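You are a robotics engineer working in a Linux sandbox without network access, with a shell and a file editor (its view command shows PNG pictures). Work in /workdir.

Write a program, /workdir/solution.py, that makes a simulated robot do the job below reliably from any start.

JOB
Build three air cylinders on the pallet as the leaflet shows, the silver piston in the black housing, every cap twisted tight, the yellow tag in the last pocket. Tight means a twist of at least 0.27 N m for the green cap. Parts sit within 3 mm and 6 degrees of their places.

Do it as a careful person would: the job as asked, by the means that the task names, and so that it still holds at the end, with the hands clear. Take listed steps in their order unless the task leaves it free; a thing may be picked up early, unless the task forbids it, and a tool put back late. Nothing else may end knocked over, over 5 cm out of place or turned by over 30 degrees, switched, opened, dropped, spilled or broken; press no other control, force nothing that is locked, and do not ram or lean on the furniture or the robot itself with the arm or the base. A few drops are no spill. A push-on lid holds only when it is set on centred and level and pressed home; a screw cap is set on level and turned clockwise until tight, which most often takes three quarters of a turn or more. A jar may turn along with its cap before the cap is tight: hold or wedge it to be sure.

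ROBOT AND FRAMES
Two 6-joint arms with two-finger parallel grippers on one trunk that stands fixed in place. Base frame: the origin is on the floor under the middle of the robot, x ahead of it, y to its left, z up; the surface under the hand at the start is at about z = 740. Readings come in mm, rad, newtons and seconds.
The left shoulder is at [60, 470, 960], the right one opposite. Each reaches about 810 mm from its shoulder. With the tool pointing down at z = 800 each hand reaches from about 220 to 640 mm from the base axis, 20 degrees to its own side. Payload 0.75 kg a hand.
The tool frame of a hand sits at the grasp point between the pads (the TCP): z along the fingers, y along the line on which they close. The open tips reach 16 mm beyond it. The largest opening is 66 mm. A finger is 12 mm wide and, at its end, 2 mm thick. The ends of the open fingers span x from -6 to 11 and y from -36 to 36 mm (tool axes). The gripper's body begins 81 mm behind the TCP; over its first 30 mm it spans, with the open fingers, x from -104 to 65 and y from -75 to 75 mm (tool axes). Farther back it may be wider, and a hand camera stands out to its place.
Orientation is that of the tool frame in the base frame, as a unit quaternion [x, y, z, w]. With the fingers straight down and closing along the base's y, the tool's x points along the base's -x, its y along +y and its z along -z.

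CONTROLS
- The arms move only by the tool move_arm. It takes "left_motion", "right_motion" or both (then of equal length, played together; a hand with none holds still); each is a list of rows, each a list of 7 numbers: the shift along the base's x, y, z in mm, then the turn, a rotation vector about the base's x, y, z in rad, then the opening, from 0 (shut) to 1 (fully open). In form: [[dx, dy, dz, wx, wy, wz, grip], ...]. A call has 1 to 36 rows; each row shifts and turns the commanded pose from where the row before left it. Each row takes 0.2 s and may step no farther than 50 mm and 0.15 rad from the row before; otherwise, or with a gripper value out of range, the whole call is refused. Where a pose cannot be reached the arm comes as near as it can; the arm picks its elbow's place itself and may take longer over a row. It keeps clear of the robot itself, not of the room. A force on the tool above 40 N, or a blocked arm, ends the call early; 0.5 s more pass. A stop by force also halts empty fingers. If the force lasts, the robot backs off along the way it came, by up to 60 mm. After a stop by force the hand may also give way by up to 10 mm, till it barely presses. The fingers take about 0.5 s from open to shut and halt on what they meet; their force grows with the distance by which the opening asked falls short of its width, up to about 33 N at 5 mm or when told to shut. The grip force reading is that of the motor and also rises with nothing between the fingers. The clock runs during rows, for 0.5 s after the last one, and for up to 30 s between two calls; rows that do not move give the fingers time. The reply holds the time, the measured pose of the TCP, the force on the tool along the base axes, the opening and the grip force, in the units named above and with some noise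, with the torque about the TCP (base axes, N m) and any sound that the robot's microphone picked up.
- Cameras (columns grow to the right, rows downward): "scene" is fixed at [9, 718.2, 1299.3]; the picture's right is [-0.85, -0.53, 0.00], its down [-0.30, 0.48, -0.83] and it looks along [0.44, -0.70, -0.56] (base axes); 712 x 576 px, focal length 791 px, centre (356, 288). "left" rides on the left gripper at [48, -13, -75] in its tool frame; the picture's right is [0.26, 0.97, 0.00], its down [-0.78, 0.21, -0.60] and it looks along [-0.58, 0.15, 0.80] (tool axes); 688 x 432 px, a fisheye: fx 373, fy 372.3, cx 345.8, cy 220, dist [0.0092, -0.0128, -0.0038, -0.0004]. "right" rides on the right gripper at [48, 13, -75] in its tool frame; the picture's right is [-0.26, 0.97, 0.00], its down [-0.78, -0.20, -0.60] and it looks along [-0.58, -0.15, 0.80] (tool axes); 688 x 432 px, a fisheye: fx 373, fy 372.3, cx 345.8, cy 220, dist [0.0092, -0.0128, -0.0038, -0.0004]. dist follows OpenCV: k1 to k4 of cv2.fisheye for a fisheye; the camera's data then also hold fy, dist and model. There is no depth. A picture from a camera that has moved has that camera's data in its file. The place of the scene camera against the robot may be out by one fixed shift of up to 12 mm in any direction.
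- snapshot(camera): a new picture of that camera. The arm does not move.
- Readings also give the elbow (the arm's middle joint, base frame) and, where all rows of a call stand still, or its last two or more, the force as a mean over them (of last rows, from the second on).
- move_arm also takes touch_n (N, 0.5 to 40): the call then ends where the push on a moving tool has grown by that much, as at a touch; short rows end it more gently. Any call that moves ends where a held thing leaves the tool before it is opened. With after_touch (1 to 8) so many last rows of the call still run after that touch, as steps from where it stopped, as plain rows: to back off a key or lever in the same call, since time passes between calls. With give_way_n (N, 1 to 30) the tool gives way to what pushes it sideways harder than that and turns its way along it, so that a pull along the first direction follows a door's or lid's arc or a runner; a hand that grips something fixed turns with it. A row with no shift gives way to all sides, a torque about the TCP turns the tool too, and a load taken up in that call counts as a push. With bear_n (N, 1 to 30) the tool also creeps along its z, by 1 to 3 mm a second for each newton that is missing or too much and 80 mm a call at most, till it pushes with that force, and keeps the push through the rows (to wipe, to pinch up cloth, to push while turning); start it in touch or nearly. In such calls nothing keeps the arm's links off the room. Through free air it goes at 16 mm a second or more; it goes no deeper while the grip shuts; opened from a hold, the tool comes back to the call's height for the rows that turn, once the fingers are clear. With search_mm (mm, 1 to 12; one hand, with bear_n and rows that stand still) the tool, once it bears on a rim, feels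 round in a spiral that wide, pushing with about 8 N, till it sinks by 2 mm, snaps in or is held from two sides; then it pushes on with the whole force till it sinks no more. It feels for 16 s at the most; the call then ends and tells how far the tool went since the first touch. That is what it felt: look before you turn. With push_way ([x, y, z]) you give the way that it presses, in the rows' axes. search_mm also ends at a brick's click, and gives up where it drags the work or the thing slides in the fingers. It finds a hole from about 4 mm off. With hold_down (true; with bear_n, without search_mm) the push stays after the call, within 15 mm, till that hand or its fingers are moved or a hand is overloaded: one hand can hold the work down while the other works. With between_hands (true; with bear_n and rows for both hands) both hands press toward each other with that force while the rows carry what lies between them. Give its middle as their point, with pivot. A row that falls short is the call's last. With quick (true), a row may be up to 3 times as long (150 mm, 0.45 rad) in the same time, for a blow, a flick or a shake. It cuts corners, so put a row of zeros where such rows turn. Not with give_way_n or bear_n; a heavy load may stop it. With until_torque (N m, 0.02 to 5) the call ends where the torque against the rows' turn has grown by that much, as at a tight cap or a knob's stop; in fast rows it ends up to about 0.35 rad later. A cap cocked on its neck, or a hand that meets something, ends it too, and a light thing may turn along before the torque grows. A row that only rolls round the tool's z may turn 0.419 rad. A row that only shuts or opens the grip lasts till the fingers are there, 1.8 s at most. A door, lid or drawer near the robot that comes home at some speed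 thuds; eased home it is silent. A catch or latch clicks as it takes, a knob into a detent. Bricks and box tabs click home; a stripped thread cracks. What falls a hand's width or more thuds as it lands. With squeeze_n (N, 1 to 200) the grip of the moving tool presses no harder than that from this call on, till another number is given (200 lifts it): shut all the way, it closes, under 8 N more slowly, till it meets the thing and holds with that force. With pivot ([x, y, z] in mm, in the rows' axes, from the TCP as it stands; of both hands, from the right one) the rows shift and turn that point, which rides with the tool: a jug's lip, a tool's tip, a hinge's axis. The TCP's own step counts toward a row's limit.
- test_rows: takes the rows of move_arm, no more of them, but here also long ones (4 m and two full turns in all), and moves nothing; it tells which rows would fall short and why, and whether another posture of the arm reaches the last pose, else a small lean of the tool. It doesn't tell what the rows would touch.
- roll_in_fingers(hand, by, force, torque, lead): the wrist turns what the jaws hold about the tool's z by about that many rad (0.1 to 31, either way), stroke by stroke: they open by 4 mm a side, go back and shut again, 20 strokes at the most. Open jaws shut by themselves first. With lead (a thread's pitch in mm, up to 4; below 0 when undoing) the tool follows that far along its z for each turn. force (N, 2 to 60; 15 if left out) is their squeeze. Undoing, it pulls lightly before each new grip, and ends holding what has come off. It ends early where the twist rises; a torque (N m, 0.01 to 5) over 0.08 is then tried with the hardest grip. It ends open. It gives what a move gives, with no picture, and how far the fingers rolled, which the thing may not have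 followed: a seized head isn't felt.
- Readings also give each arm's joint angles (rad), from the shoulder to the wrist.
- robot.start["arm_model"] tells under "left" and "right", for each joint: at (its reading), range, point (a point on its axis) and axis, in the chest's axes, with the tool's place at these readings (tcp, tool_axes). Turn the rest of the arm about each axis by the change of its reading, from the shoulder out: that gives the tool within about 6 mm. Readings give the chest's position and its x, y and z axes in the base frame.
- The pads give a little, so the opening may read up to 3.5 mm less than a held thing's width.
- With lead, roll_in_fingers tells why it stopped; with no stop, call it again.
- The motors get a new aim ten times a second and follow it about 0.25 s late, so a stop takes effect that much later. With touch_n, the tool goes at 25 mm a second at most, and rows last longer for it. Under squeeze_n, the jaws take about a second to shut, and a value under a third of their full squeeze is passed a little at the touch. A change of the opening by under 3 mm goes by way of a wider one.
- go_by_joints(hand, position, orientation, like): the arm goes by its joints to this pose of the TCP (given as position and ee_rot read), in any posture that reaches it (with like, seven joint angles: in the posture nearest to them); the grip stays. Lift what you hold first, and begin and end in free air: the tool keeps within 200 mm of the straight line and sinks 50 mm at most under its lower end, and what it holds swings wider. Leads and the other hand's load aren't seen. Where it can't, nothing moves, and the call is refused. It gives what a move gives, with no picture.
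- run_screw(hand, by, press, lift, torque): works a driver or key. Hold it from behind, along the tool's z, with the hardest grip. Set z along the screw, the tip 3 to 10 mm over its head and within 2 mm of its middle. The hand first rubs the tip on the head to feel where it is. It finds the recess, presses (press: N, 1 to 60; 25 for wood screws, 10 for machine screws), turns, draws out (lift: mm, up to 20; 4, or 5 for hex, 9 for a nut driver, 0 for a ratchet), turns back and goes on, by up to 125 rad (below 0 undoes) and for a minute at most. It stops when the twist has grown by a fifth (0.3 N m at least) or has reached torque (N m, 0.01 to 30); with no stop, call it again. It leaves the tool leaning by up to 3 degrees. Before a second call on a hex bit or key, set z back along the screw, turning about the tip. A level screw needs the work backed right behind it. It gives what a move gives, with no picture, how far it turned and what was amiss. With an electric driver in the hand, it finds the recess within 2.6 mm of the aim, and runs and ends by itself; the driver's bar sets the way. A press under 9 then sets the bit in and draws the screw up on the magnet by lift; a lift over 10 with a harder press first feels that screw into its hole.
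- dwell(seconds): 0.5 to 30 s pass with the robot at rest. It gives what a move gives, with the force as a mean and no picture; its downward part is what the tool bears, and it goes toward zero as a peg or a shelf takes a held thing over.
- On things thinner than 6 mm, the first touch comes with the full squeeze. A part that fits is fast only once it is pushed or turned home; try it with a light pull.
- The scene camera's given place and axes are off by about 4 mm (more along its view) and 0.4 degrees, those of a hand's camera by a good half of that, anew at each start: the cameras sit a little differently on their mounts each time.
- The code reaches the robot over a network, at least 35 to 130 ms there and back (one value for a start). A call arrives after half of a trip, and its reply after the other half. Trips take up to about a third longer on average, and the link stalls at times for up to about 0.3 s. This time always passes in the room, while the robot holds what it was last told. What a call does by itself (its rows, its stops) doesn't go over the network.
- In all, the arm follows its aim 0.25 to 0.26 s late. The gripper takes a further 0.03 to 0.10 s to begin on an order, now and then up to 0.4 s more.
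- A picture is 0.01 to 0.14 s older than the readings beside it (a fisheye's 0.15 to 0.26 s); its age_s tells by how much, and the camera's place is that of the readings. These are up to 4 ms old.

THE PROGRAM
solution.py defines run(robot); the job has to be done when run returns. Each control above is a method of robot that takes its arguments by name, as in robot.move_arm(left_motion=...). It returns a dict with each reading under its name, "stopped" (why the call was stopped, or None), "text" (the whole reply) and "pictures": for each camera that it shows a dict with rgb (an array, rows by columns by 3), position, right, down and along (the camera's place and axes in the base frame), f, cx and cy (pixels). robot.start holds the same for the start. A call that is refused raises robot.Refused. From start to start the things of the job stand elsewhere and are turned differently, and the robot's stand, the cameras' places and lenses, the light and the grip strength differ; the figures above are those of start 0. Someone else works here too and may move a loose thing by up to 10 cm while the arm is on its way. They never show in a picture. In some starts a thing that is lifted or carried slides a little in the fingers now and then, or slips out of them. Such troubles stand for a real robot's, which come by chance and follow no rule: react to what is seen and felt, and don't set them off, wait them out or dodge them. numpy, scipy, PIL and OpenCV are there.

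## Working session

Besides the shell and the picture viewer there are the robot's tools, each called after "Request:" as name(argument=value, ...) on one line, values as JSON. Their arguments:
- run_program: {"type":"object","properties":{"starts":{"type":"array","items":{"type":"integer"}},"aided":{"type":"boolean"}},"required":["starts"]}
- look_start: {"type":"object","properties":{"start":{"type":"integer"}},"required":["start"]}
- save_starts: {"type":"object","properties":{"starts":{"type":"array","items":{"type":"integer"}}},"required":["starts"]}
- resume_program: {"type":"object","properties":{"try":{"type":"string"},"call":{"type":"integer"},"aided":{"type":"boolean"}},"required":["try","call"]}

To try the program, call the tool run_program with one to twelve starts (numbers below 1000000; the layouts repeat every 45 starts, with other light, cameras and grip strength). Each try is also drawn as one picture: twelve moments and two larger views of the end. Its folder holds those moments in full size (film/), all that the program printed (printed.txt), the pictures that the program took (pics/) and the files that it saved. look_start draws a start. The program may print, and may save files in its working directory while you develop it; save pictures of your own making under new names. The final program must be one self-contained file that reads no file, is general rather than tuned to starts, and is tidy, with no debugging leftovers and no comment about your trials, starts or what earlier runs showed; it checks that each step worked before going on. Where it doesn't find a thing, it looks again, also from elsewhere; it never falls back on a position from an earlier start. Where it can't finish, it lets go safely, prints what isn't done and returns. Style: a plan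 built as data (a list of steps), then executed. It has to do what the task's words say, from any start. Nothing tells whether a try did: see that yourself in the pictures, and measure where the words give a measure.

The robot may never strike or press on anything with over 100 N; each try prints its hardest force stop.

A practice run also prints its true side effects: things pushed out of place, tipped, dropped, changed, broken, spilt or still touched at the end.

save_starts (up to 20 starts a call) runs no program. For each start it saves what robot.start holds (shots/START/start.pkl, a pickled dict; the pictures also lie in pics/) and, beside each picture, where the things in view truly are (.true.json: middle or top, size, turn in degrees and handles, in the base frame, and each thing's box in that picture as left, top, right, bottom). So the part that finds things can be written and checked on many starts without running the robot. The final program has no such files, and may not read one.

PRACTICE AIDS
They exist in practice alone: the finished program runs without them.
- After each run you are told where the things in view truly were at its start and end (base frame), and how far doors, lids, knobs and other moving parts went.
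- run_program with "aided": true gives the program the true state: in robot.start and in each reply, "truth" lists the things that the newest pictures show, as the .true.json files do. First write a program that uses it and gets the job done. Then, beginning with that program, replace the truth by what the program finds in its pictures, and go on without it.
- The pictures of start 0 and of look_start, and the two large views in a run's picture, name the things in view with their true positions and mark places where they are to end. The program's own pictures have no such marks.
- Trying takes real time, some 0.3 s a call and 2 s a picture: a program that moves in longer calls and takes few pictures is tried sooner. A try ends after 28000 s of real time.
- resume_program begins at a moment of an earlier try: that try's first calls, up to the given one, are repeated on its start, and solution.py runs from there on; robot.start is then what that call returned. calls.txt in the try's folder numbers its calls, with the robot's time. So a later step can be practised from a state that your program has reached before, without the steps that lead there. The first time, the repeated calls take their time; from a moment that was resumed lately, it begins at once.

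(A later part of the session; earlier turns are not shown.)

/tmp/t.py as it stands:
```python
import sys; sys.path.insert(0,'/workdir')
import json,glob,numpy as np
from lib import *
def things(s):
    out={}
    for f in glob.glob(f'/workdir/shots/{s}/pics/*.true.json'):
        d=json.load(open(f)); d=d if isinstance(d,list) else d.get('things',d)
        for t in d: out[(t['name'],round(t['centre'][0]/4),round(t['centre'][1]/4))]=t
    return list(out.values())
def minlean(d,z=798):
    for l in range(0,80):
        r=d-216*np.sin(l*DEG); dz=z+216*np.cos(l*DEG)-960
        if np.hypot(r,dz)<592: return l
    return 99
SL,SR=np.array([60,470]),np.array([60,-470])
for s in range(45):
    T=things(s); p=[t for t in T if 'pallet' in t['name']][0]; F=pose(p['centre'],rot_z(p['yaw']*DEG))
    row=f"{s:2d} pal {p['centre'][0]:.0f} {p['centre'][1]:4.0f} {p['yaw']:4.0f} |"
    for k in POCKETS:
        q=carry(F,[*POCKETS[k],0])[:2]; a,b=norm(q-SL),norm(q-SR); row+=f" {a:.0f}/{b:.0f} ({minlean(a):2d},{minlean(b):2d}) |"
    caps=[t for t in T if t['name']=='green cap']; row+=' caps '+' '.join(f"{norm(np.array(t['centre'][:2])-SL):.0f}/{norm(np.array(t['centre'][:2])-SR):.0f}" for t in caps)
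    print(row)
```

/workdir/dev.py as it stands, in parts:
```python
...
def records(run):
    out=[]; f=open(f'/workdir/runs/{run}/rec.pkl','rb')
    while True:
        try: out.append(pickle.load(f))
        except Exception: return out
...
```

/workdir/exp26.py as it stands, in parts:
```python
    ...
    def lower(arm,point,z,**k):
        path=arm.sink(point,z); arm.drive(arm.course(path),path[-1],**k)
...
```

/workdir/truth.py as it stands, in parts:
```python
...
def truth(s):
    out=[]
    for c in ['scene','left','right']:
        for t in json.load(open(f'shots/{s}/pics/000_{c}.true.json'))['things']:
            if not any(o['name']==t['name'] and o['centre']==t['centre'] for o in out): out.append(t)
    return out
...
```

```bash
cd /workdir && cat head71.py; echo ------; cat exp26.py; echo -----; cat t.py; echo ----; cat truth.py replay.py show.py
```

```text
import sys; sys.path.insert(0,'/workdir')
import dev; from dev import log
REPLAY=('017_start11',71)
red=lambda eye: housing_outline(eye,10.5,np.array([1.,0,0]),-RED)
def run(robot):
    robot=dev.Rec(robot,REPLAY); L,R=Arm(robot,'left'),Arm(robot,'right'); cal=Calibration([L,R]); L.other,R.other=R,L
    T={}
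    for t in robot.start['truth']: T.setdefault(t['name'],[]).append(t)
    pal=T['assembly pallet'][0]; cal.set_pallet(pose(pal['centre'],rot_z(pal['yaw']*DEG)),1,0.01)
    free=list(POCKETS)
    def at(arm,p,lean,dh=0):
        return pose(np.array(p,float)-tool_axes(arm.bearing(p)+dh*DEG,lean*DEG)@TIP,tool_axes(arm.bearing(p)+dh*DEG,lean*DEG))
    def look(arm,learn=True):
        cal.follow(arm); v=arm.look(); arm.hide_fingers(v)
        if learn:
            f=cal.learn(arm,v,pallet_outline(free)); log(robot.n,'look',arm.name,f and (f.matched,f.shown),cal.state[:3],arm.errors[:6]/DEG,arm.errors[6:9])
        return v
    def state(arm,what=''): log(robot.n,what,arm.name,'tip',carry(arm.tool,TIP),'hl',np.array(heading_and_lean(arm.tool))/DEG,'w',arm.opening,robot.last[arm.name+'_finger_force'],'F',arm.force,'M',arm.moment,robot.last['stopped'])
    def go(arm,*t,**k):
        arm.move(*t,**k); e=twist_between(t[-1],arm.tool); log(robot.n,'go',e[:3],e[3:]/DEG)
    def truth(*names):
        for t in robot.truth:
            if any(n in t['name'] for n in names) and (abs(t['centre'][2]-790)<25 or 'pallet' in t['name']): log('   truth',t['name'],t['centre'],t.get('yaw'),t.get('tilt'),t['foot_top_z'])
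    for a in(L,R): go(a,at(a,[280,330*a.side,980],0),rest=1)
    c=cal.pallet[:3,3]
    for a in(R,L):
        vs=[a.look()]; go(a,at(a,c+[-40,30*a.side,130],10),rest=1); vs.append(a.look()); log(a.find_fingers(vs),a.mount[:3,3])
        look(a)
        for d,l,dh in(([-60,10*a.side,80],15,35*a.side),([-20,50*a.side,70],5,-30*a.side)):
            go(a,at(a,c+d,l,dh),rest=1); look(a)
        if a is R: go(a,at(a,[380,-260,900],10))
    def up(arm): return shifted(arm.tool,[0,0,max(0,880-arm.tool[2,3])])
    def lower(arm,point,z,**k):
        path=arm.sink(point,z); arm.drive(arm.course(path),path[-1],**k)
    def pick(arm,p,lean,opening,dh=0,fit=None,**k):
        t=at(arm,p,lean,dh); arm.grip=opening/66
        go(arm,up(arm),shifted(t,[0,0,100]),shifted(t,[0,0,35]),rest=1); v=look(arm)
        if fit: p=fit(v); t=at(arm,p,lean,dh)
        go(arm,arm.hover(t,12)); n=robot.n; ok=arm.line_up(TIP,np.array(p,float),0.7); log('line up',ok,robot.n-n)
        lower(arm,TIP,p[2]); log('pick error',carry(arm.tool,TIP)-p); look(arm,False)
        arm.set_opening(0,**k); state(arm,'shut'); g=arm.tool
        go(arm,shifted(arm.tool,[0,0,15]),shifted(t,[0,0,70]),step=15,rest=1); state(arm,'lifted'); look(arm,False)
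        return g
    def insert(arm,held,goal,depth,lean,dh=0,refit=None,press=3):
        # goal: pose of the part's foot at first contact
        def tool(): 
            ax=tool_axes(arm.bearing(goal[:3,3])+dh*DEG,lean*DEG); z=ax@held[:3,2]; ax=turn(np.cross(z,UP))@ax
            return pose(goal[:3,3]-ax@held[:3,3],ax)
        go(arm,shifted(tool(),[0,0,60]),shifted(tool(),[0,0,25]),rest=1); v=look(arm,False)
        if refit: held,goal=refit(v,held,goal)
        go(arm,arm.hover(tool(),6),step=8); n=robot.n; ok=arm.line_up(held[:3,3],goal[:3,3],0.4); log('line up',ok,robot.n-n)
        look(arm,False)
        path=arm.sink(held[:3,3],goal[2,3]-1.5); 
        last=arm.forward(path[-1]); path+=[arm.backward(x) for x in stretch(last,shifted(last,[0,0,1.5-depth-press]),3)]
        arm.send(arm.course(path)); state(arm,'down'); log('foot',carry(arm.tool,held[:3,3])-goal[:3,3]); look(arm,False); look(L if arm is R else R,False)
        return held,goal
    def release(arm,opening):
        arm.set_opening(opening); state(arm,'open'); go(arm,shifted(arm.tool,[0,0,35]),step=10,rest=1); v=look(arm,False); look(L if arm is R else R,False); return v
    def show(what,f): log(what,f.frame[:3,3],'tilt %.1f'%(tilt_of(f.frame)/DEG),f.matched,f.shown)
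    pk=lambda: carry(cal.pallet,[*POCKETS['back left'],0]); log('pocket',pk())
    K=dev.ticket('cap17'); log('TICKET',K)
    H=pose([*T['red housing'][0]['centre'][:2],740])
    def moved(v):
        t=[t for t in robot.truth if t['name']=='red housing']
        if t: H[:2,3]=t[0]['centre'][:2]
        return [*H[:2,3],753]
    g=pick(L,[*H[:2,3],753],10,60,fit=moved)
    def refit(outline,target=None,L=L):
        def f(v,held,goal):
            a=fit_outline([v],outline,L.tool@held,spread(1.5,1.5,0.7,.02,.02,.001),(8,5,3,2.5)); show('held',a); log(' moved',a.frame[:3,3]-(L.tool@held)[:3,3])
            if target is None:
                v.hide(carry(a.frame,np.r_[circle(21,0,ANY,count=8)[:,0],circle(21,25,ANY,count=8)[:,0]]),3); h=inverse(L.tool)@a.frame
                log(cal.learn(L,v,pallet_outline(free))); return h,pose(pk())
            return inverse(L.tool)@a.frame,goal
        return f
    insert(L,inverse(g)@H,pose(pk()),4,10,refit=refit(red)); truth('red'); v=release(L,55); truth('red','pallet'); free.remove('back left')
    def housing(v):
        f=fit_outline([v],red,pose(pk()-[0,0,4]),spread(1,1,.3,.002,.002,.001),(6,4,3,2.5)); show('housing',f); return f.frame
    H=housing(v); hy=[t for t in robot.truth if t['name']=='red housing'][0]['yaw']
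    C=pose([*T['green cap'][0]['centre'][:2],761]); cy=T['green cap'][0]['yaw']
    def capfit(v):
        f=fit_outline([v],cap_outline,C,spread(1,1,.3,.002,.002,.001),(6,4,3,2.5)); show('cap',f); C[:]=f.frame; return C[:3,3]+[0,0,6.6]
    g=pick(L,C[:3,3]+[0,0,6.6],0,56,dh=-16,fit=capfit)
    dh=wrap(hy+60-cy+(heading_and_lean(g)[0]-L.bearing(pk()))/DEG-30,120)+30; log('yaws',hy,cy,'dh',dh)
    def both(v,held,goal):
        held,goal=refit(cap_outline,1)(v,held,goal); v.hide(carry(L.tool@held,np.r_[circle(21,4,ANY,count=12)[:,0],circle(21,8,ANY,count=12)[:,0]]),3)
        return held,shifted(housing(v),[0,0,25])
    held,goal=insert(L,inverse(g)@C,shifted(H,[0,0,25]),4.4,0,dh=dh,refit=both,press=2); truth('green','red')
    KJ=np.array([60,245,280,40,100,10.])
    def bearing_on(arm,read,point,force,moment=np.zeros(3),way=0.):
        q=arm.backward(read); f=lambda q: arm.forward(q)@pose(point)
        J=np.stack([twist_between(f(q),f(q+1e-5*e))/1e-5 for e in np.eye(6)],1); J[:3]/=1000
        return arm.aim(q+J.T@np.r_[force,moment]/KJ,way)
    def theta():
        d={t['name']:t for t in robot.truth if abs(t['centre'][2]-790)<12 or 'pallet' in t['name']}
        try: log('      THETA',wrap(d['red housing']['yaw']+60-d['green cap']['yaw']-30,120)+30,'housing',d['red housing']['centre'],d['red housing']['yaw'],d['red housing']['tilt'],'pallet',d['assembly pallet']['centre'],d['assembly pallet']['yaw'])
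        except KeyError: log('      not seen',list(d))
    release(L,52); theta(); arm=L; c=goal[:3,3]+[0,0,4]
    def set_on(dh,off=0,opening=31.5):
        nonlocal c
        point=np.array([3.6+off,0,16.55]); ax=tool_axes(arm.bearing(c)+dh*DEG,0); arm.grip=opening/66
        go(arm,shifted(arm.tool,[0,0,max(0,810+16-arm.tool[2,3])]),pose(c+[0,0,25]-ax@point,ax),rest=1); v=look(arm,False)
        f=fit_outline([v],cap_outline,pose(c-[0,0,8]),spread(3,3,.3,.002,.002,.001),(14,9,6,4,3,2.5)); show('cap',f); c=f.frame[:3,3]+[0,0,8]
        go(arm,arm.hover(pose(c-ax@point,ax),6),step=8); log('line up',arm.line_up(point,c,0.7)); lower(arm,point,c[2]); log('error',carry(arm.tool,point)-c)
        return point
    def stroke(point,N,angle,side=(0,0),moment=(0,0),torque=None):
        start=arm.read; cc=carry(start,point); B=rot_z(heading_and_lean(start)[0]); W=lambda a: (rot_z(a)@B@[*side,-N],rot_z(a)@B@[*moment,0])
        log('STROKE',N,angle,side,moment,torque)
        st=arm.send([bearing_on(arm,start,point,W(0)[0]*k,W(0)[1]*k) for k in(0.4,0.8,1)],rest=1); state(arm,'pressed')
        if not st:
            st=arm.send([bearing_on(arm,spun(start,cc,a),point,*W(a)) for a in -np.arange(4,angle+1,4)*DEG],**({'until_torque':torque} if torque else {})); state(arm,'twist'); log('   shift',carry(arm.read,point)-cc,'dq',1000*(arm.backward(arm.command)-arm.backward(arm.read)))
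            if st: log(st)
            if st and 'measured one' not in st: arm.command=bearing_on(arm,arm.read,point,*W(0))
        pass
        end=arm.read; arm.send([arm.aim(arm.backward(end))])
        return st
    p=set_on(110)
    log('N',robot.n)
------
import sys; sys.path.insert(0,'/workdir')
import dev; from dev import log
REPLAY=('017_start11',71)
red=lambda eye: housing_outline(eye,10.5,np.array([1.,0,0]),-RED)
def run(robot):
    robot=dev.Rec(robot,REPLAY); L,R=Arm(robot,'left'),Arm(robot,'right'); cal=Calibration([L,R]); L.other,R.other=R,L
    T={}
    for t in robot.start['truth']: T.setdefault(t['name'],[]).append(t)
    pal=T['assembly pallet'][0]; cal.set_pallet(pose(pal['centre'],rot_z(pal['yaw']*DEG)),1,0.01)
    free=list(POCKETS)
    def at(arm,p,lean,dh=0):
        return pose(np.array(p,float)-tool_axes(arm.bearing(p)+dh*DEG,lean*DEG)@TIP,tool_axes(arm.bearing(p)+dh*DEG,lean*DEG))
    def look(arm,learn=True):
        cal.follow(arm); v=arm.look(); arm.hide_fingers(v)
        if learn:
            f=cal.learn(arm,v,pallet_outline(free)); log(robot.n,'look',arm.name,f and (f.matched,f.shown),cal.state[:3],arm.errors[:6]/DEG,arm.errors[6:9])
        return v
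    def state(arm,what=''): log(robot.n,what,arm.name,'tip',carry(arm.tool,TIP),'hl',np.array(heading_and_lean(arm.tool))/DEG,'w',arm.opening,robot.last[arm.name+'_finger_force'],'F',arm.force,'M',arm.moment,robot.last['stopped'])
    def go(arm,*t,**k):
        arm.move(*t,**k); e=twist_between(t[-1],arm.tool); log(robot.n,'go',e[:3],e[3:]/DEG)
    def truth(*names):
        for t in robot.truth:
            if any(n in t['name'] for n in names) and (abs(t['centre'][2]-790)<25 or 'pallet' in t['name']): log('   truth',t['name'],t['centre'],t.get('yaw'),t.get('tilt'),t['foot_top_z'])
    for a in(L,R): go(a,at(a,[280,330*a.side,980],0),rest=1)
    c=cal.pallet[:3,3]
    for a in(R,L):
        vs=[a.look()]; go(a,at(a,c+[-40,30*a.side,130],10),rest=1); vs.append(a.look()); log(a.find_fingers(vs),a.mount[:3,3])
        look(a)
        for d,l,dh in(([-60,10*a.side,80],15,35*a.side),([-20,50*a.side,70],5,-30*a.side)):
            go(a,at(a,c+d,l,dh),rest=1); look(a)
        if a is R: go(a,at(a,[380,-260,900],10))
    def up(arm): return shifted(arm.tool,[0,0,max(0,880-arm.tool[2,3])])
    def lower(arm,point,z,**k):
        path=arm.sink(point,z); arm.drive(arm.course(path),path[-1],**k)
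    def pick(arm,p,lean,opening,dh=0,fit=None,**k):
        t=at(arm,p,lean,dh); arm.grip=opening/66
        go(arm,up(arm),shifted(t,[0,0,100]),shifted(t,[0,0,35]),rest=1); v=look(arm)
        if fit: p=fit(v); t=at(arm,p,lean,dh)
        go(arm,arm.hover(t,12)); n=robot.n; ok=arm.line_up(TIP,np.array(p,float),0.7); log('line up',ok,robot.n-n)
        lower(arm,TIP,p[2]); log('pick error',carry(arm.tool,TIP)-p); look(arm,False)
        arm.set_opening(0,**k); state(arm,'shut'); g=arm.tool
        go(arm,shifted(arm.tool,[0,0,15]),shifted(t,[0,0,70]),step=15,rest=1); state(arm,'lifted'); look(arm,False)
        return g
    def insert(arm,held,goal,depth,lean,dh=0,refit=None,press=3):
        # goal: pose of the part's foot at first contact
        def tool(): 
            ax=tool_axes(arm.bearing(goal[:3,3])+dh*DEG,lean*DEG); z=ax@held[:3,2]; ax=turn(np.cross(z,UP))@ax
            return pose(goal[:3,3]-ax@held[:3,3],ax)
        go(arm,shifted(tool(),[0,0,60]),shifted(tool(),[0,0,25]),rest=1); v=look(arm,False)
        if refit: held,goal=refit(v,held,goal)
        go(arm,arm.hover(tool(),6),step=8); n=robot.n; ok=arm.line_up(held[:3,3],goal[:3,3],0.4); log('line up',ok,robot.n-n)
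        look(arm,False)
        path=arm.sink(held[:3,3],goal[2,3]-1.5); 
        last=arm.forward(path[-1]); path+=[arm.backward(x) for x in stretch(last,shifted(last,[0,0,1.5-depth-press]),3)]
        arm.send(arm.course(path)); state(arm,'down'); log('foot',carry(arm.tool,held[:3,3])-goal[:3,3]); look(arm,False); look(L if arm is R else R,False)
        return held,goal
    def release(arm,opening):
        arm.set_opening(opening); state(arm,'open'); go(arm,shifted(arm.tool,[0,0,35]),step=10,rest=1); v=look(arm,False); look(L if arm is R else R,False); return v
    def show(what,f): log(what,f.frame[:3,3],'tilt %.1f'%(tilt_of(f.frame)/DEG),f.matched,f.shown)
    pk=lambda: carry(cal.pallet,[*POCKETS['back left'],0]); log('pocket',pk())
    K=dev.ticket('cap17'); log('TICKET',K)
    H=pose([*T['red housing'][0]['centre'][:2],740])
    def moved(v):
        t=[t for t in robot.truth if t['name']=='red housing']
        if t: H[:2,3]=t[0]['centre'][:2]
        return [*H[:2,3],753]
    g=pick(L,[*H[:2,3],753],10,60,fit=moved)
    def refit(outline,target=None,L=L):
        def f(v,held,goal):
            a=fit_outline([v],outline,L.tool@held,spread(1.5,1.5,0.7,.02,.02,.001),(8,5,3,2.5)); show('held',a); log(' moved',a.frame[:3,3]-(L.tool@held)[:3,3])
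            if target is None:
                v.hide(carry(a.frame,np.r_[circle(21,0,ANY,count=8)[:,0],circle(21,25,ANY,count=8)[:,0]]),3); h=inverse(L.tool)@a.frame
                log(cal.learn(L,v,pallet_outline(free))); return h,pose(pk())
            return inverse(L.tool)@a.frame,goal
        return f
    insert(L,inverse(g)@H,pose(pk()),4,10,refit=refit(red)); truth('red'); v=release(L,55); truth('red','pallet'); free.remove('back left')
    def housing(v):
        f=fit_outline([v],red,pose(pk()-[0,0,4]),spread(1,1,.3,.002,.002,.001),(6,4,3,2.5)); show('housing',f); return f.frame
    H=housing(v); hy=[t for t in robot.truth if t['name']=='red housing'][0]['yaw']
    C=pose([*T['green cap'][0]['centre'][:2],761]); cy=T['green cap'][0]['yaw']
    def capfit(v):
        f=fit_outline([v],cap_outline,C,spread(1,1,.3,.002,.002,.001),(6,4,3,2.5)); show('cap',f); C[:]=f.frame; return C[:3,3]+[0,0,6.6]
    g=pick(L,C[:3,3]+[0,0,6.6],0,56,dh=-16,fit=capfit)
    dh=wrap(hy+60-cy+(heading_and_lean(g)[0]-L.bearing(pk()))/DEG-30,120)+30; log('yaws',hy,cy,'dh',dh)
    def both(v,held,goal):
        held,goal=refit(cap_outline,1)(v,held,goal); v.hide(carry(L.tool@held,np.r_[circle(21,4,ANY,count=12)[:,0],circle(21,8,ANY,count=12)[:,0]]),3)
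        return held,shifted(housing(v),[0,0,25])
    held,goal=insert(L,inverse(g)@C,shifted(H,[0,0,25]),4.4,0,dh=dh,refit=both,press=2); truth('green','red')
    KJ=np.array([60,245,280,40,100,10.])
    def bearing_on(arm,read,point,force,moment=np.zeros(3),way=0.):
        q=arm.backward(read); f=lambda q: arm.forward(q)@pose(point)
        J=np.stack([twist_between(f(q),f(q+1e-5*e))/1e-5 for e in np.eye(6)],1); J[:3]/=1000
        return arm.aim(q+J.T@np.r_[force,moment]/KJ,way)
    def theta():
        d={t['name']:t for t in robot.truth if abs(t['centre'][2]-790)<12 or 'pallet' in t['name']}
        try: log('      THETA',wrap(d['red housing']['yaw']+60-d['green cap']['yaw']-30,120)+30,'housing',d['red housing']['centre'],d['red housing']['yaw'],d['red housing']['tilt'],'pallet',d['assembly pallet']['centre'],d['assembly pallet']['yaw'])
        except KeyError: log('      not seen',list(d))
    release(L,52); theta(); arm=L; c=goal[:3,3]+[0,0,4]
    def set_on(dh,off=0,opening=31.5):
        nonlocal c
        point=np.array([3.6+off,0,16.55]); ax=tool_axes(arm.bearing(c)+dh*DEG,0); arm.grip=opening/66
        go(arm,shifted(arm.tool,[0,0,max(0,810+16-arm.tool[2,3])]),pose(c+[0,0,25]-ax@point,ax),rest=1); v=look(arm,False)
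        f=fit_outline([v],cap_outline,pose(c-[0,0,8]),spread(3,3,.3,.002,.002,.001),(14,9,6,4,3,2.5)); show('cap',f); c=f.frame[:3,3]+[0,0,8]
        go(arm,arm.hover(pose(c-ax@point,ax),6),step=8); log('line up',arm.line_up(point,c,0.7)); lower(arm,point,c[2]); log('error',carry(arm.tool,point)-c)
        return point
    def stroke(point,N,angle,side=(0,0),moment=(0,0),torque=None):
        start=arm.read; cc=carry(start,point); B=rot_z(heading_and_lean(start)[0]); W=lambda a: (rot_z(a)@B@[*side,-N],rot_z(a)@B@[*moment,0])
        log('STROKE',N,angle,side,moment,torque)
        st=arm.send([bearing_on(arm,start,point,W(0)[0]*k,W(0)[1]*k) for k in(0.4,0.8,1)],rest=1); state(arm,'pressed')
        if not st:
            st=arm.send([bearing_on(arm,spun(start,cc,a),point,*W(a)) for a in -np.arange(4,angle+1,4)*DEG],**({'until_torque':torque} if torque else {})); state(arm,'twist'); log('   shift',carry(arm.read,point)-cc,'dq',1000*(arm.backward(arm.command)-arm.backward(arm.read)))
            if st: log(st)
            if st and 'measured one' not in st: arm.command=bearing_on(arm,arm.read,point,*W(0))
        pass
        end=arm.read; arm.send([arm.aim(arm.backward(end))])
        return st
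    p=set_on(110)
    log('N',robot.n)
    P=np.array([3.6,0,16.55])
    def capat(v,expected,s=3):
        f=fit_outline([v],cap_outline,expected,spread(s,s,1,.01,.01,.001),(14,9,6,4,3,2.5)); show('cap',f); return f.frame
    def roll(arm,angle,step=8,**k):
        q=arm.backward(arm.command); rows=[]
        n=int(np.ceil(abs(angle)/step))
        for a in np.linspace(0,angle,n+1)[1:]: rows.append(arm.command@pose([0,0,0],rot_z(a*DEG)) if 0 else arm.command@pose(P)@pose([0,0,0],rot_z(a*DEG))@pose(-P))
        return arm.send(rows,**k)
    def set_on(depth,dh,opening=48):
        nonlocal c
        ax=tool_axes(L.bearing(c)+dh*DEG,0); L.grip=opening/66
        go(L,shifted(L.tool,[0,0,max(0,810+16-L.tool[2,3])]),pose(c+[0,0,20]-ax@P,ax),rest=1); v=look(L,False)
        c=capat(v,pose(c-[0,0,8]))[:3,3]+[0,0,8]
        go(L,L.hover(pose(c-ax@P,ax),6),step=8); log('line up',L.line_up(P,c-[0,0,depth],0.7)); lower(L,P,c[2]-depth); log('error',carry(L.tool,P)-c+[0,0,depth])
    go(L,shifted(L.tool,[0,0,15]))
    set_on(3,30); v=look(L,False); log('cap in hand',carry(inverse(L.tool),capat(v,pose(c-[0,0,8]),1)[:3,3]+[0,0,8])-P)
    L.set_opening(0); state(L,'shut'); look(L,False)
    for i in range(4): roll(L,15); state(L,'run down')
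    look(L,False); theta()
    L.set_opening(48); lower(L,P,c[2]-10); L.set_opening(0); state(L,'deep'); held=inverse(L.tool)@pose(c)
    go(L,shifted(L.tool,[0,0,20]),step=10); go(L,shifted(L.tool,[0,0,90])); 
    M=np.array([350,0,905.]); ax=tool_axes(L.bearing(M)+30*DEG,0); go(L,pose(M-ax@held[:3,3],ax),rest=1); v=look(L,False); truth('red')
    top=capat(v,L.tool@held@pose([0,0,-8]),1)@pose([0,0,8]); held=inverse(L.tool)@top; log('held',held[:3,3])
    ax=tool_axes(97*DEG,90*DEG); G=np.array([3.6,0,11]); foot=lambda: carry(L.tool@held,[0,0,-29+5])
    R.grip=60/66; q0=R.backward(R.read); q1=R.backward(R.as_read(pose(foot()-ax@(G+[0,0,60]),ax))); path=list(np.linspace(q0,q1,25)[1:]); log(q0,q1,[R.forward(q)[:3,3] for q in path[::4]])
    R.drive(R.course(path),path[-1],rest=1); state(R,'arrived'); look(R,False)
    go(R,pose(foot()-ax@(G+[0,0,35]),ax),step=10,rest=1); look(R,False); robot.snapshot(camera='scene'); look(L,False)
    go(R,pose(foot()-ax@G,ax),step=8,rest=1); look(R,False); look(L,False)
    R.set_opening(0); state(R,'holds'); state(L); look(R,False); robot.snapshot(camera='scene')
    L.set_opening(48); state(L,'open'); v=look(L,False); top=capat(v,L.tool@held@pose([0,0,-8]),2)@pose([0,0,8]); log('top in hand',carry(inverse(L.tool),top[:3,3])-P)
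    c=top[:3,3]; go(L,shifted(L.tool,[0,0,14]),step=5); log('line up',L.line_up(P,c-[0,0,3],0.7)); lower(L,P,c[2]-3); v=look(L,False); top=capat(v,top@pose([0,0,-8]),2)@pose([0,0,8]); log('top in hand',carry(inverse(L.tool),top[:3,3])-P)
    L.set_opening(0); state(L,'rim')
    def yaws(): log('   yaws',[(t['name'],t['yaw'],t['tilt'],t['centre']) for t in robot.truth if t['centre'][2]>850])
    look(L,False); yaws()
    for i in range(16):
        roll(L,5,rest=1); tau=L.moment@L.read[:3,2]; log(robot.n,'h %.1f'%(heading_and_lean(L.read)[0]/DEG),'tau %.2f'%tau,'dq6 %.3f'%(L.backward(L.command)-L.backward(L.read))[5],'R M',R.moment,'F',L.force,R.force)
        if i%4==3: look(L,False); yaws()
        if abs(tau)>0.5: break
    look(L,False); yaws(); look(R,False); robot.snapshot(camera='scene')
-----
from lib import *; from truth import *; from mont import *
import dev
np.set_printoptions(precision=2,suppress=True,linewidth=200)
class Rb: start=start(11)
arms={n:Arm(Rb,n) for n in('left','right')}
V={}
for n,a in arms.items():
    v=View(Rb.start['pictures'][n]); a.hide_fingers(v,6); V[n]=v
X,Y=np.meshgrid(np.arange(680,160,-4.),np.arange(460,-380,-4.),indexing='ij'); G=np.stack([X,Y,0*X+750],-1)
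def cover(S):
    c=0*X
    for n,poses in S.items():
        for x,y,z,h,l in poses:
            v=V[n]; t=pose([x,y,z],tool_axes(h*DEG,l*DEG)); assert arms[n].reaches(t),(n,x,y); v.camera=t@arms[n].mount
            c+=v.shows(v.project(G),12)&(norm(G-v.eye)<400)
    return c
S1={'left':[(250,340,910,-15,-10),(410,270,910,-50,0),(400,70,910,-15,0),(255,130,910,5,-10)],'right':[(250,-260,910,10,-10),(410,-210,910,50,0),(400,-20,910,15,0),(255,-70,910,-5,-10)]}
S2={'left':[(240,300,920,-15,-15),(370,300,920,-5,-15),(490,250,920,-45,-10),(480,90,920,-20,-5),(360,110,920,5,-15),(240,110,920,-10,-15)],
    'right':[(240,-220,920,15,-15),(370,-220,920,5,-15),(490,-190,920,45,-10),(480,-50,920,20,-5),(360,-40,920,-5,-15),(240,-50,920,10,-15)]}
S3={'left':[(250,280,940,-15,-10),(380,280,940,-5,-10),(500,220,940,-45,-5),(400,100,940,-10,-10),(250,110,940,5,-10)],
    'right':[(250,-210,940,15,-10),(380,-210,940,5,-10),(500,-150,940,45,-5),(400,-40,940,10,-10),(250,-50,940,-5,-10)]}
P=np.array([t['centre'][:2] for s in range(45) for t in truth(s) if t['name'].split()[-1] in('piston','spring','housing','tag','cap')])
ims=[]
for S in(S1,S2,S3):
    c=cover(S); im=cv2.applyColorMap(np.uint8(np.clip(c*50,0,255)),cv2.COLORMAP_JET); i,j=((680-P[:,0])/4).astype(int),((460-P[:,1])/4).astype(int); im[i,j]=0
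    print(np.bincount(c[i,j].astype(int))); ims.append(im)
mont(ims,'v/a.png',3,2.5)
R=dev.records('027_start5'); print([t for t in R[-1][2]['truth'] if t['name']=='leaflet'])
----
import json,pickle,numpy as np
def truth(s):
    out=[]
    for c in ['scene','left','right']:
        for t in json.load(open(f'shots/{s}/pics/000_{c}.true.json'))['things']:
            if not any(o['name']==t['name'] and o['centre']==t['centre'] for o in out): out.append(t)
    return out
def start(s): return pickle.load(open(f'shots/{s}/start.pkl','rb'))
"""offline replay of a run: returns the views taken, with calibrated cameras"""
import sys,os,re,pickle,numpy as np,dev
def replay(run,src=None,quiet=True,hook=None):
    code=open(src or f'/workdir/runs/{run}/solution.py').read()
    g={'__name__':'sol'}; import types; m=types.ModuleType('sol'); sys.modules['sol']=m; g=m.__dict__
    exec(compile(code,'sol','exec'),g)
    R=dev.Rec; holder={}
    def Rec(robot,rep=None,save=True):
        holder['r']=R(None,(run,10**6),False); return holder['r']
    views=[]; look=g['Arm'].look
    def spy(self,*a,**k):
        v=look(self,*a,**k); v.n=holder['r'].n; v.arm=self.name; v.truth=holder['r'].truth; v.mount=self.mount.copy(); v.opening=self.opening; v.joints=self.joints; views.append(v); return v
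    g['Arm'].look=spy; dev.Rec=Rec; cwd=os.getcwd(); os.chdir('/tmp')
    if hook: hook(g)
    try: g['run'](None)
    except dev.End: pass
    finally: dev.Rec=R; os.chdir(cwd)
    return views,g
"""show.py run n1 n2 ... : montage of the pictures taken by these calls"""
import sys,dev,numpy as np; from mont import *
def pics(run,ns):
    R=dev.records(run); out=[]
    for n in ns:
        r=dev.unpack(R[n][2]); out+=[(f'{n} {k}',p['rgb'][...,::-1].copy()) for k,p in r.get('pictures',{}).items()]
    return out
if __name__=='__main__':
    a=sys.argv[2:]; z=a[0]=='z'; a=a[z:]
    P=pics(sys.argv[1],[int(x) for x in a])
    if z: mont([crop(p,340,135,125,2,1.15,0.75) for l,p in P],'v/a.png',3,1,[l for l,p in P])
    else: mont([p for l,p in P],'v/a.png',2 if len(P)<7 else 3,1 if len(P)<7 else 0.75,[l for l,p in P])
```

View /workdir/start0/pics/000_scene.png

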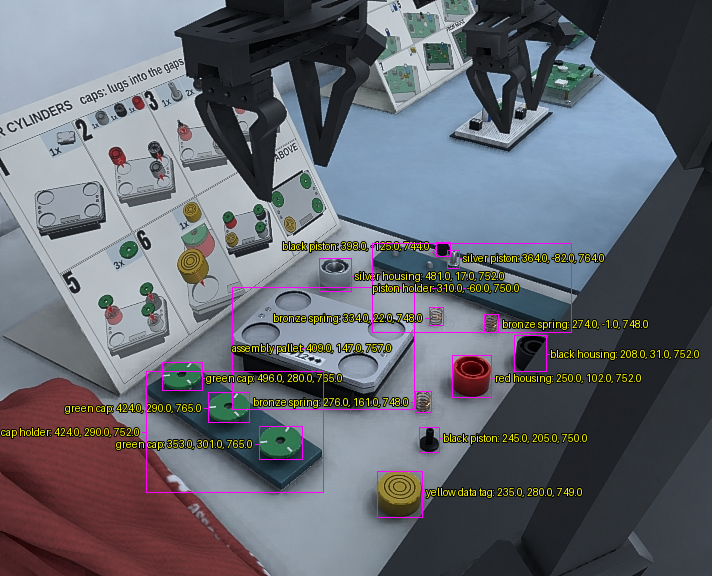

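```bash
cd /workdir && cat mont.py && sed -i 's/assert arms\[n\].reaches(t),(n,x,y); /arms[n].reaches(t) or print("unreachable",n,x,y); /' t.py && python t.py
```

```text
import sys,cv2,numpy as np
def mont(files,out,cols=3,scale=1.0,labels=None):
    ims=[]
    for i,f in enumerate(files):
        im=cv2.imread(f) if isinstance(f,str) else f.copy()
        if scale!=1: im=cv2.resize(im,None,fx=scale,fy=scale,interpolation=cv2.INTER_AREA if scale<1 else cv2.INTER_CUBIC)
        if labels: cv2.putText(im,str(labels[i]),(5,18),0,0.6,(0,255,255),2)
        ims.append(im)
    h=max(i.shape[0] for i in ims); w=max(i.shape[1] for i in ims)
    rows=(len(ims)+cols-1)//cols
    M=np.zeros((rows*h,cols*w,3),np.uint8)
    for i,im in enumerate(ims):
        M[i//cols*h:i//cols*h+im.shape[0],i%cols*w:i%cols*w+im.shape[1]]=im
    cv2.imwrite(out,M)
def crop(f,cx,cy,r,k=5,gain=1.0,gamma=1.0):
    im=cv2.imread(f) if isinstance(f,str) else f
    im=cv2.copyMakeBorder(im,r,r,r,r,cv2.BORDER_CONSTANT)[int(cy):int(cy)+2*r,int(cx):int(cx)+2*r]
    im=cv2.resize(im,None,fx=k,fy=k,interpolation=cv2.INTER_CUBIC)
    return np.clip(255*(im/255*gain)**gamma,0,255).astype(np.uint8)
[ 37  86 114 224 102  22]
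unreachable left 480 90
unreachable right 480 -50
[  7  38 111 164 102 109  41  10   3]
[  0  27 223 126 124  59  17   9]
[]
```

View /workdir/v/a.png

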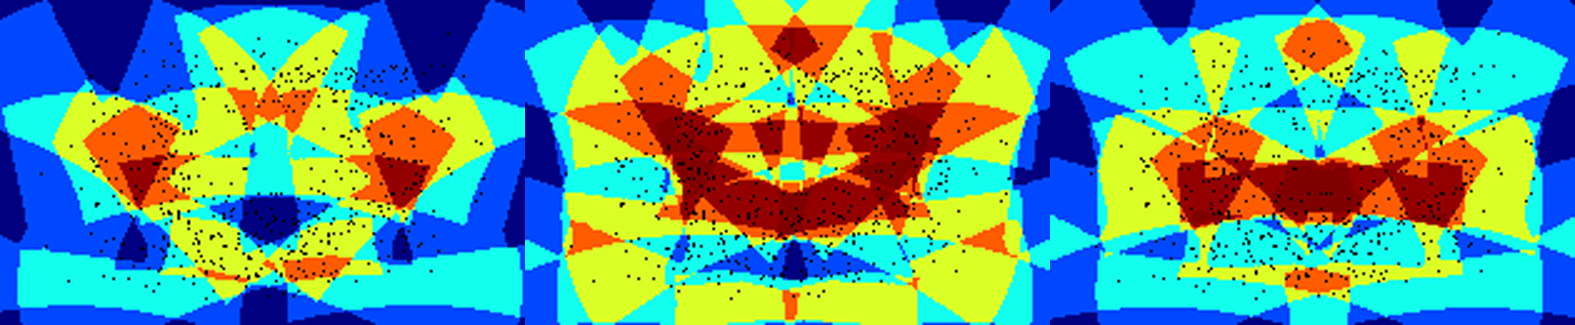

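```bash
cd /workdir && python -c "
import dev
R=dev.records('027_start4'); print([(i,r[0]) for i,r in enumerate(R) if r[0]=='snapshot'])
" && python show.py 027_start4 4 6 8 10 13 15 17 19 21
```

```text
[(4, 'snapshot'), (6, 'snapshot'), (8, 'snapshot'), (10, 'snapshot'), (13, 'snapshot'), (15, 'snapshot'), (17, 'snapshot'), (19, 'snapshot'), (21, 'snapshot')]
```

View /workdir/v/a.png

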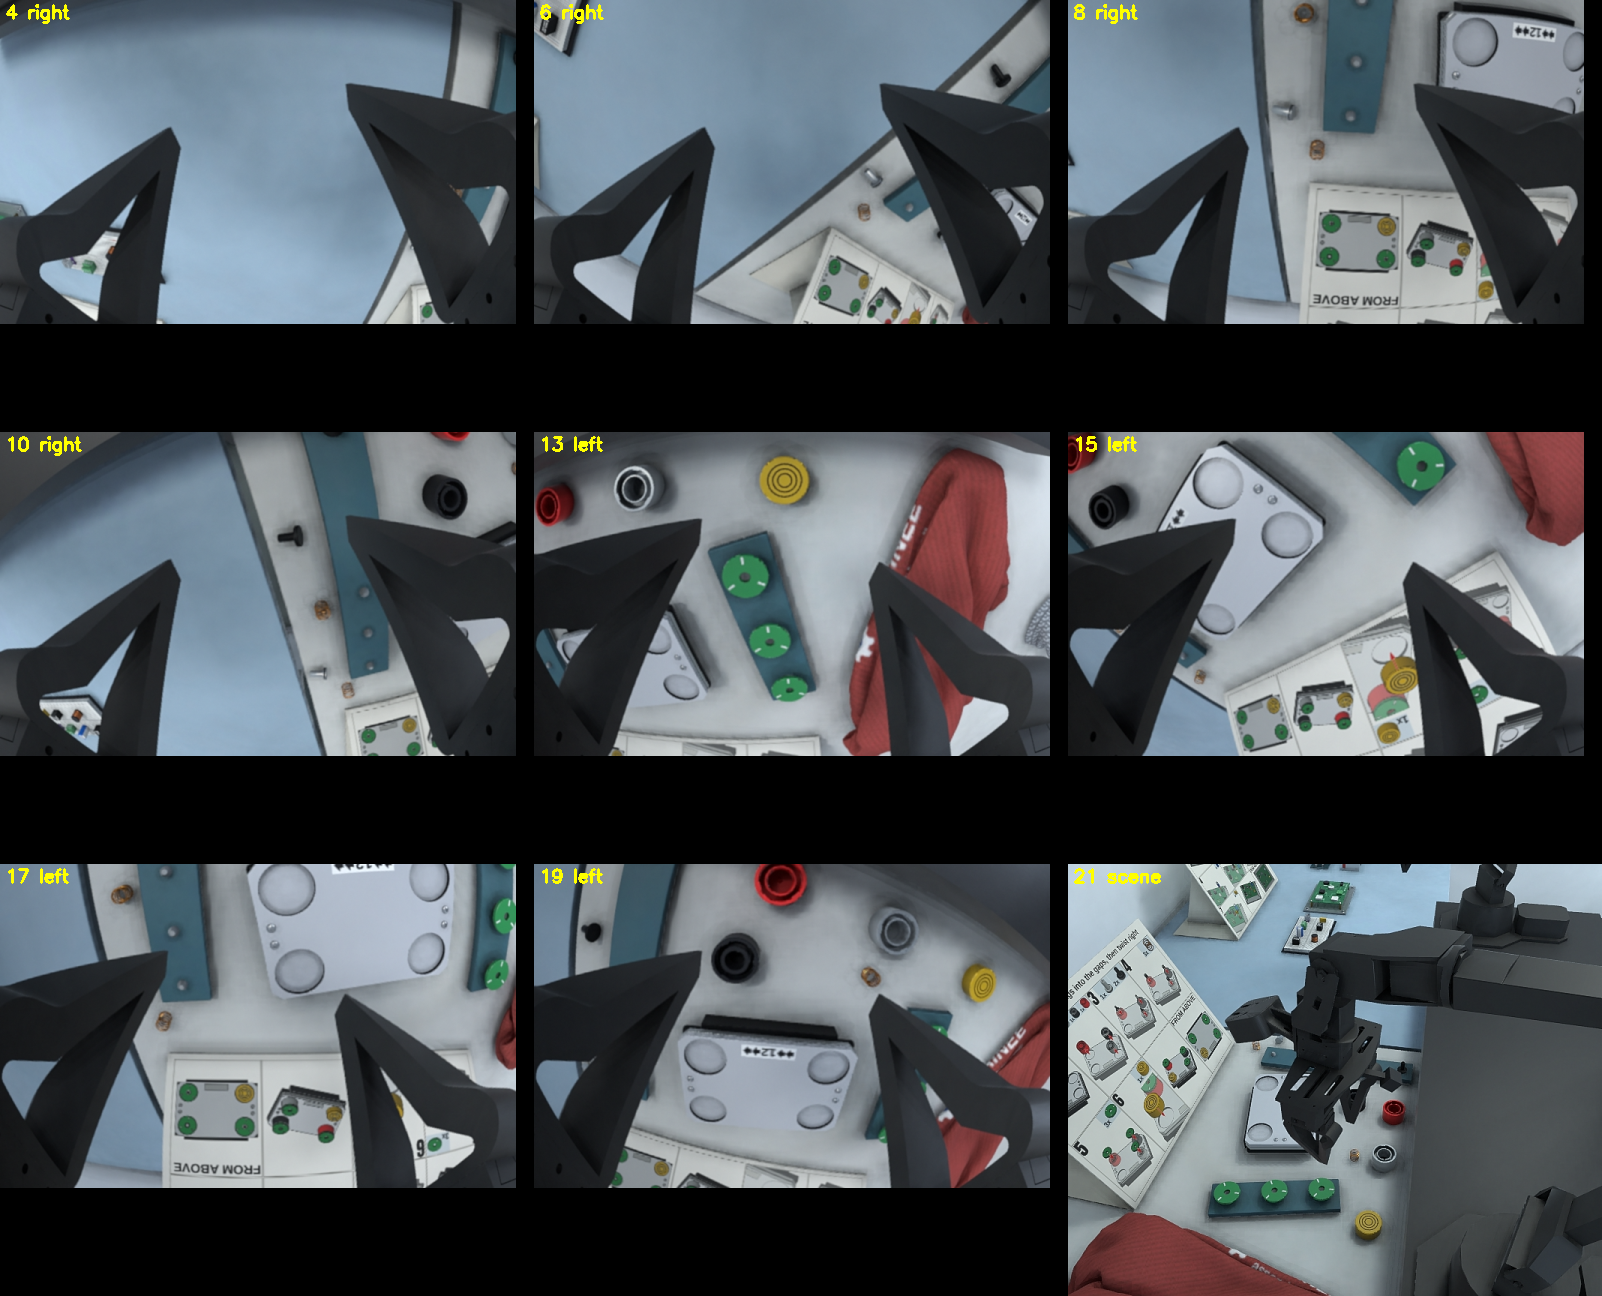

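```bash
cd /workdir && python -c "
from truth import *
import collections
names=collections.Counter()
for s in range(45):
    T=truth(s)
    for t in T: names[t['name']]+=1
print(names)
for s in range(0,45,2):
    T=truth(s); p=[t for t in T if 'pallet' in t['name']][0]
    print(s,p['centre'][:2],p['yaw'],[(t['centre'],t['size'],t['yaw']) for t in T if t['name']=='leaflet'])
print([t for t in truth(4) if t['name']=='leaflet' or 'shirt' in t['name'].lower() or 'piston' in t['name']])
"
```

```text
Counter({'bronze spring': 135, 'green cap': 135, 'black piston': 90, 'assembly pallet': 45, 'red housing': 45, 'black housing': 45, 'silver piston': 45, 'silver housing': 45, 'yellow data tag': 45, 'cap holder': 45, 'piston holder': 41, 'red t-shirt': 3, 'white breadboard': 1})
0 [409.0, 147.0] -174.0 []
2 [425.0, 19.0] -18.0 []
4 [407.0, 161.0] -80.0 []
6 [474.0, -2.0] 141.0 []
8 [450.0, 113.0] -92.0 []
10 [430.0, 60.0] -90.0 []
12 [436.0, -93.0] -93.0 []
14 [430.0, -40.0] -90.0 []
16 [390.0, 157.0] -93.0 []
18 [430.0, -90.0] -90.0 []
20 [410.0, 81.0] -91.0 []
22 [430.0, 10.0] -90.0 []
24 [500.0, 62.0] -88.0 []
26 [467.0, 70.0] 81.0 []
28 [380.0, 60.0] -90.0 []
30 [480.0, -40.0] -90.0 []
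32 [423.0, 2.0] -92.0 []
34 [435.0, 25.0] -96.0 []
36 [393.0, 53.0] -92.0 []
38 [503.0, 33.0] 179.0 []
40 [451.0, 43.0] -89.0 []
42 [443.0, -74.0] 85.0 []
44 [380.0, 60.0] -90.0 []
[{'name': 'black piston', 'centre': [210.0, 5.0, 764.0], 'size': [19.0, 19.0, 21.0], 'yaw': -90.0, 'tilt': 0, 'foot_top_z': [754.0, 775.0], 'box': [439, 263, 452, 280]}, {'name': 'silver piston', 'centre': [473.0, -59.0, 746.0], 'size': [15.0, 15.0, 21.0], 'yaw': 173.0, 'tilt': 102, 'foot_top_z': [735.0, 757.0], 'box': [276, 228, 287, 240]}, {'name': 'black piston', 'centre': [296.0, -53.0, 747.0], 'size': [19.0, 19.0, 21.0], 'yaw': -14.0, 'tilt': 109, 'foot_top_z': [731.0, 763.0], 'box': [385, 243, 398, 256]}, {'name': 'piston holder', 'centre': [340.0, 5.0, 750.0], 'size': [50.0, 300.0, 21.0], 'yaw': -90.0, 'tilt': 0, 'foot_top_z': [740.0, 761.0], 'box': [257, 244, 460, 294]}]
```

```bash
cd /workdir && ls runs | tr '\n' ' '; python -c "
import dev,glob
for run in sorted(glob.glob('runs/027*'))+['runs/017_start11']:
    R=dev.records(run[5:]); seen={}
    for r in R:
        for t in r[2].get('truth',[]): seen[t['name']]=t
    print(run,[(n,t['centre'],t['size'],t['yaw']) for n,t in seen.items() if n.split()[-1] not in('piston','spring','housing','tag','cap','holder')])
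"
```

```text
004_start0 005_start11 005_start56 006_start11 007_start11 008_start0 008_start11 008_start56 009_start0 009_start11 010_start11 011_start11 012_start11 013_start101 013_start11 013_start146 013_start56 014_start101 014_start11 014_start146 014_start191 014_start236 014_start56 015_start101 015_start11 015_start56 016_start101 016_start11 016_start146 016_start191 016_start236 016_start56 017_start101 017_start11 017_start146 017_start191 017_start236 017_start56 018_start11 019_start11 020_start11 021_start11 022_start11 023_start11 024_start11 025_start11 026_start11 027_start0 027_start12 027_start19 027_start2 027_start25 027_start27 027_start4 027_start5 027_start6 027_start9 Traceback (most recent call last):
  File "<string>", line 7, in <module>
    print(run,[(n,t['centre'],t['size'],t['yaw']) for n,t in seen.items() if n.split()[-1] not in('piston','spring','housing','tag','cap','holder')])
                              ~^^^^^^^^
KeyError: 'size'
```

```bash
cd /workdir && python -c "
import dev,glob
for run in sorted(glob.glob('runs/027*'))+['runs/017_start11']:
    R=dev.records(run[5:]); seen={}
    for r in R:
        for t in r[2].get('truth',[]): seen[t['name']]=t
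    print(run,[(n,t.get('centre'),t.get('size'),t.get('yaw')) for n,t in seen.items() if n.split()[-1] not in('piston','spring','housing','tag','cap','holder','pallet')])
print(seen.get('leaflet'))
"
```

```text
runs/027_start0 [('red t-shirt', [433.0, 468.0, 764.0], None, None), ('leaflet', [644.0, 110.0, 873.0], [420.0, 193.0, 265.0], -90.0)]
runs/027_start12 [('red t-shirt', [483.0, 268.0, 764.0], None, None)]
runs/027_start19 [('red t-shirt', [483.0, 468.0, 764.0], None, None)]
runs/027_start2 [('red t-shirt', [433.0, 368.0, 764.0], None, None)]
runs/027_start25 [('red t-shirt', [483.0, 418.0, 764.0], None, None)]
runs/027_start27 [('red t-shirt', [533.0, 518.0, 764.0], None, None)]
runs/027_start4 [('red t-shirt', [433.0, 518.0, 764.0], None, None), ('leaflet', [671.0, 173.0, 873.0], [420.0, 193.0, 265.0], -93.0)]
runs/027_start5 [('red t-shirt', [483.0, 368.0, 764.0], None, None)]
runs/027_start6 [('red t-shirt', [483.0, 368.0, 764.0], None, None), ('leaflet', [712.0, 43.0, 873.0], [420.0, 193.0, 265.0], -90.0)]
runs/027_start9 [('red t-shirt', [533.0, 368.0, 764.0], None, None)]
runs/017_start11 [('red t-shirt', [483.0, 368.0, 764.0], None, None), ('leaflet', [740.0, 48.0, 873.0], [420.0, 193.0, 265.0], -95.0)]
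{'name': 'leaflet', 'centre': [740.0, 48.0, 873.0], 'size': [420.0, 193.0, 265.0], 'yaw': -95.0, 'tilt': 0, 'foot_top_z': [740.0, 1005.0]}
```

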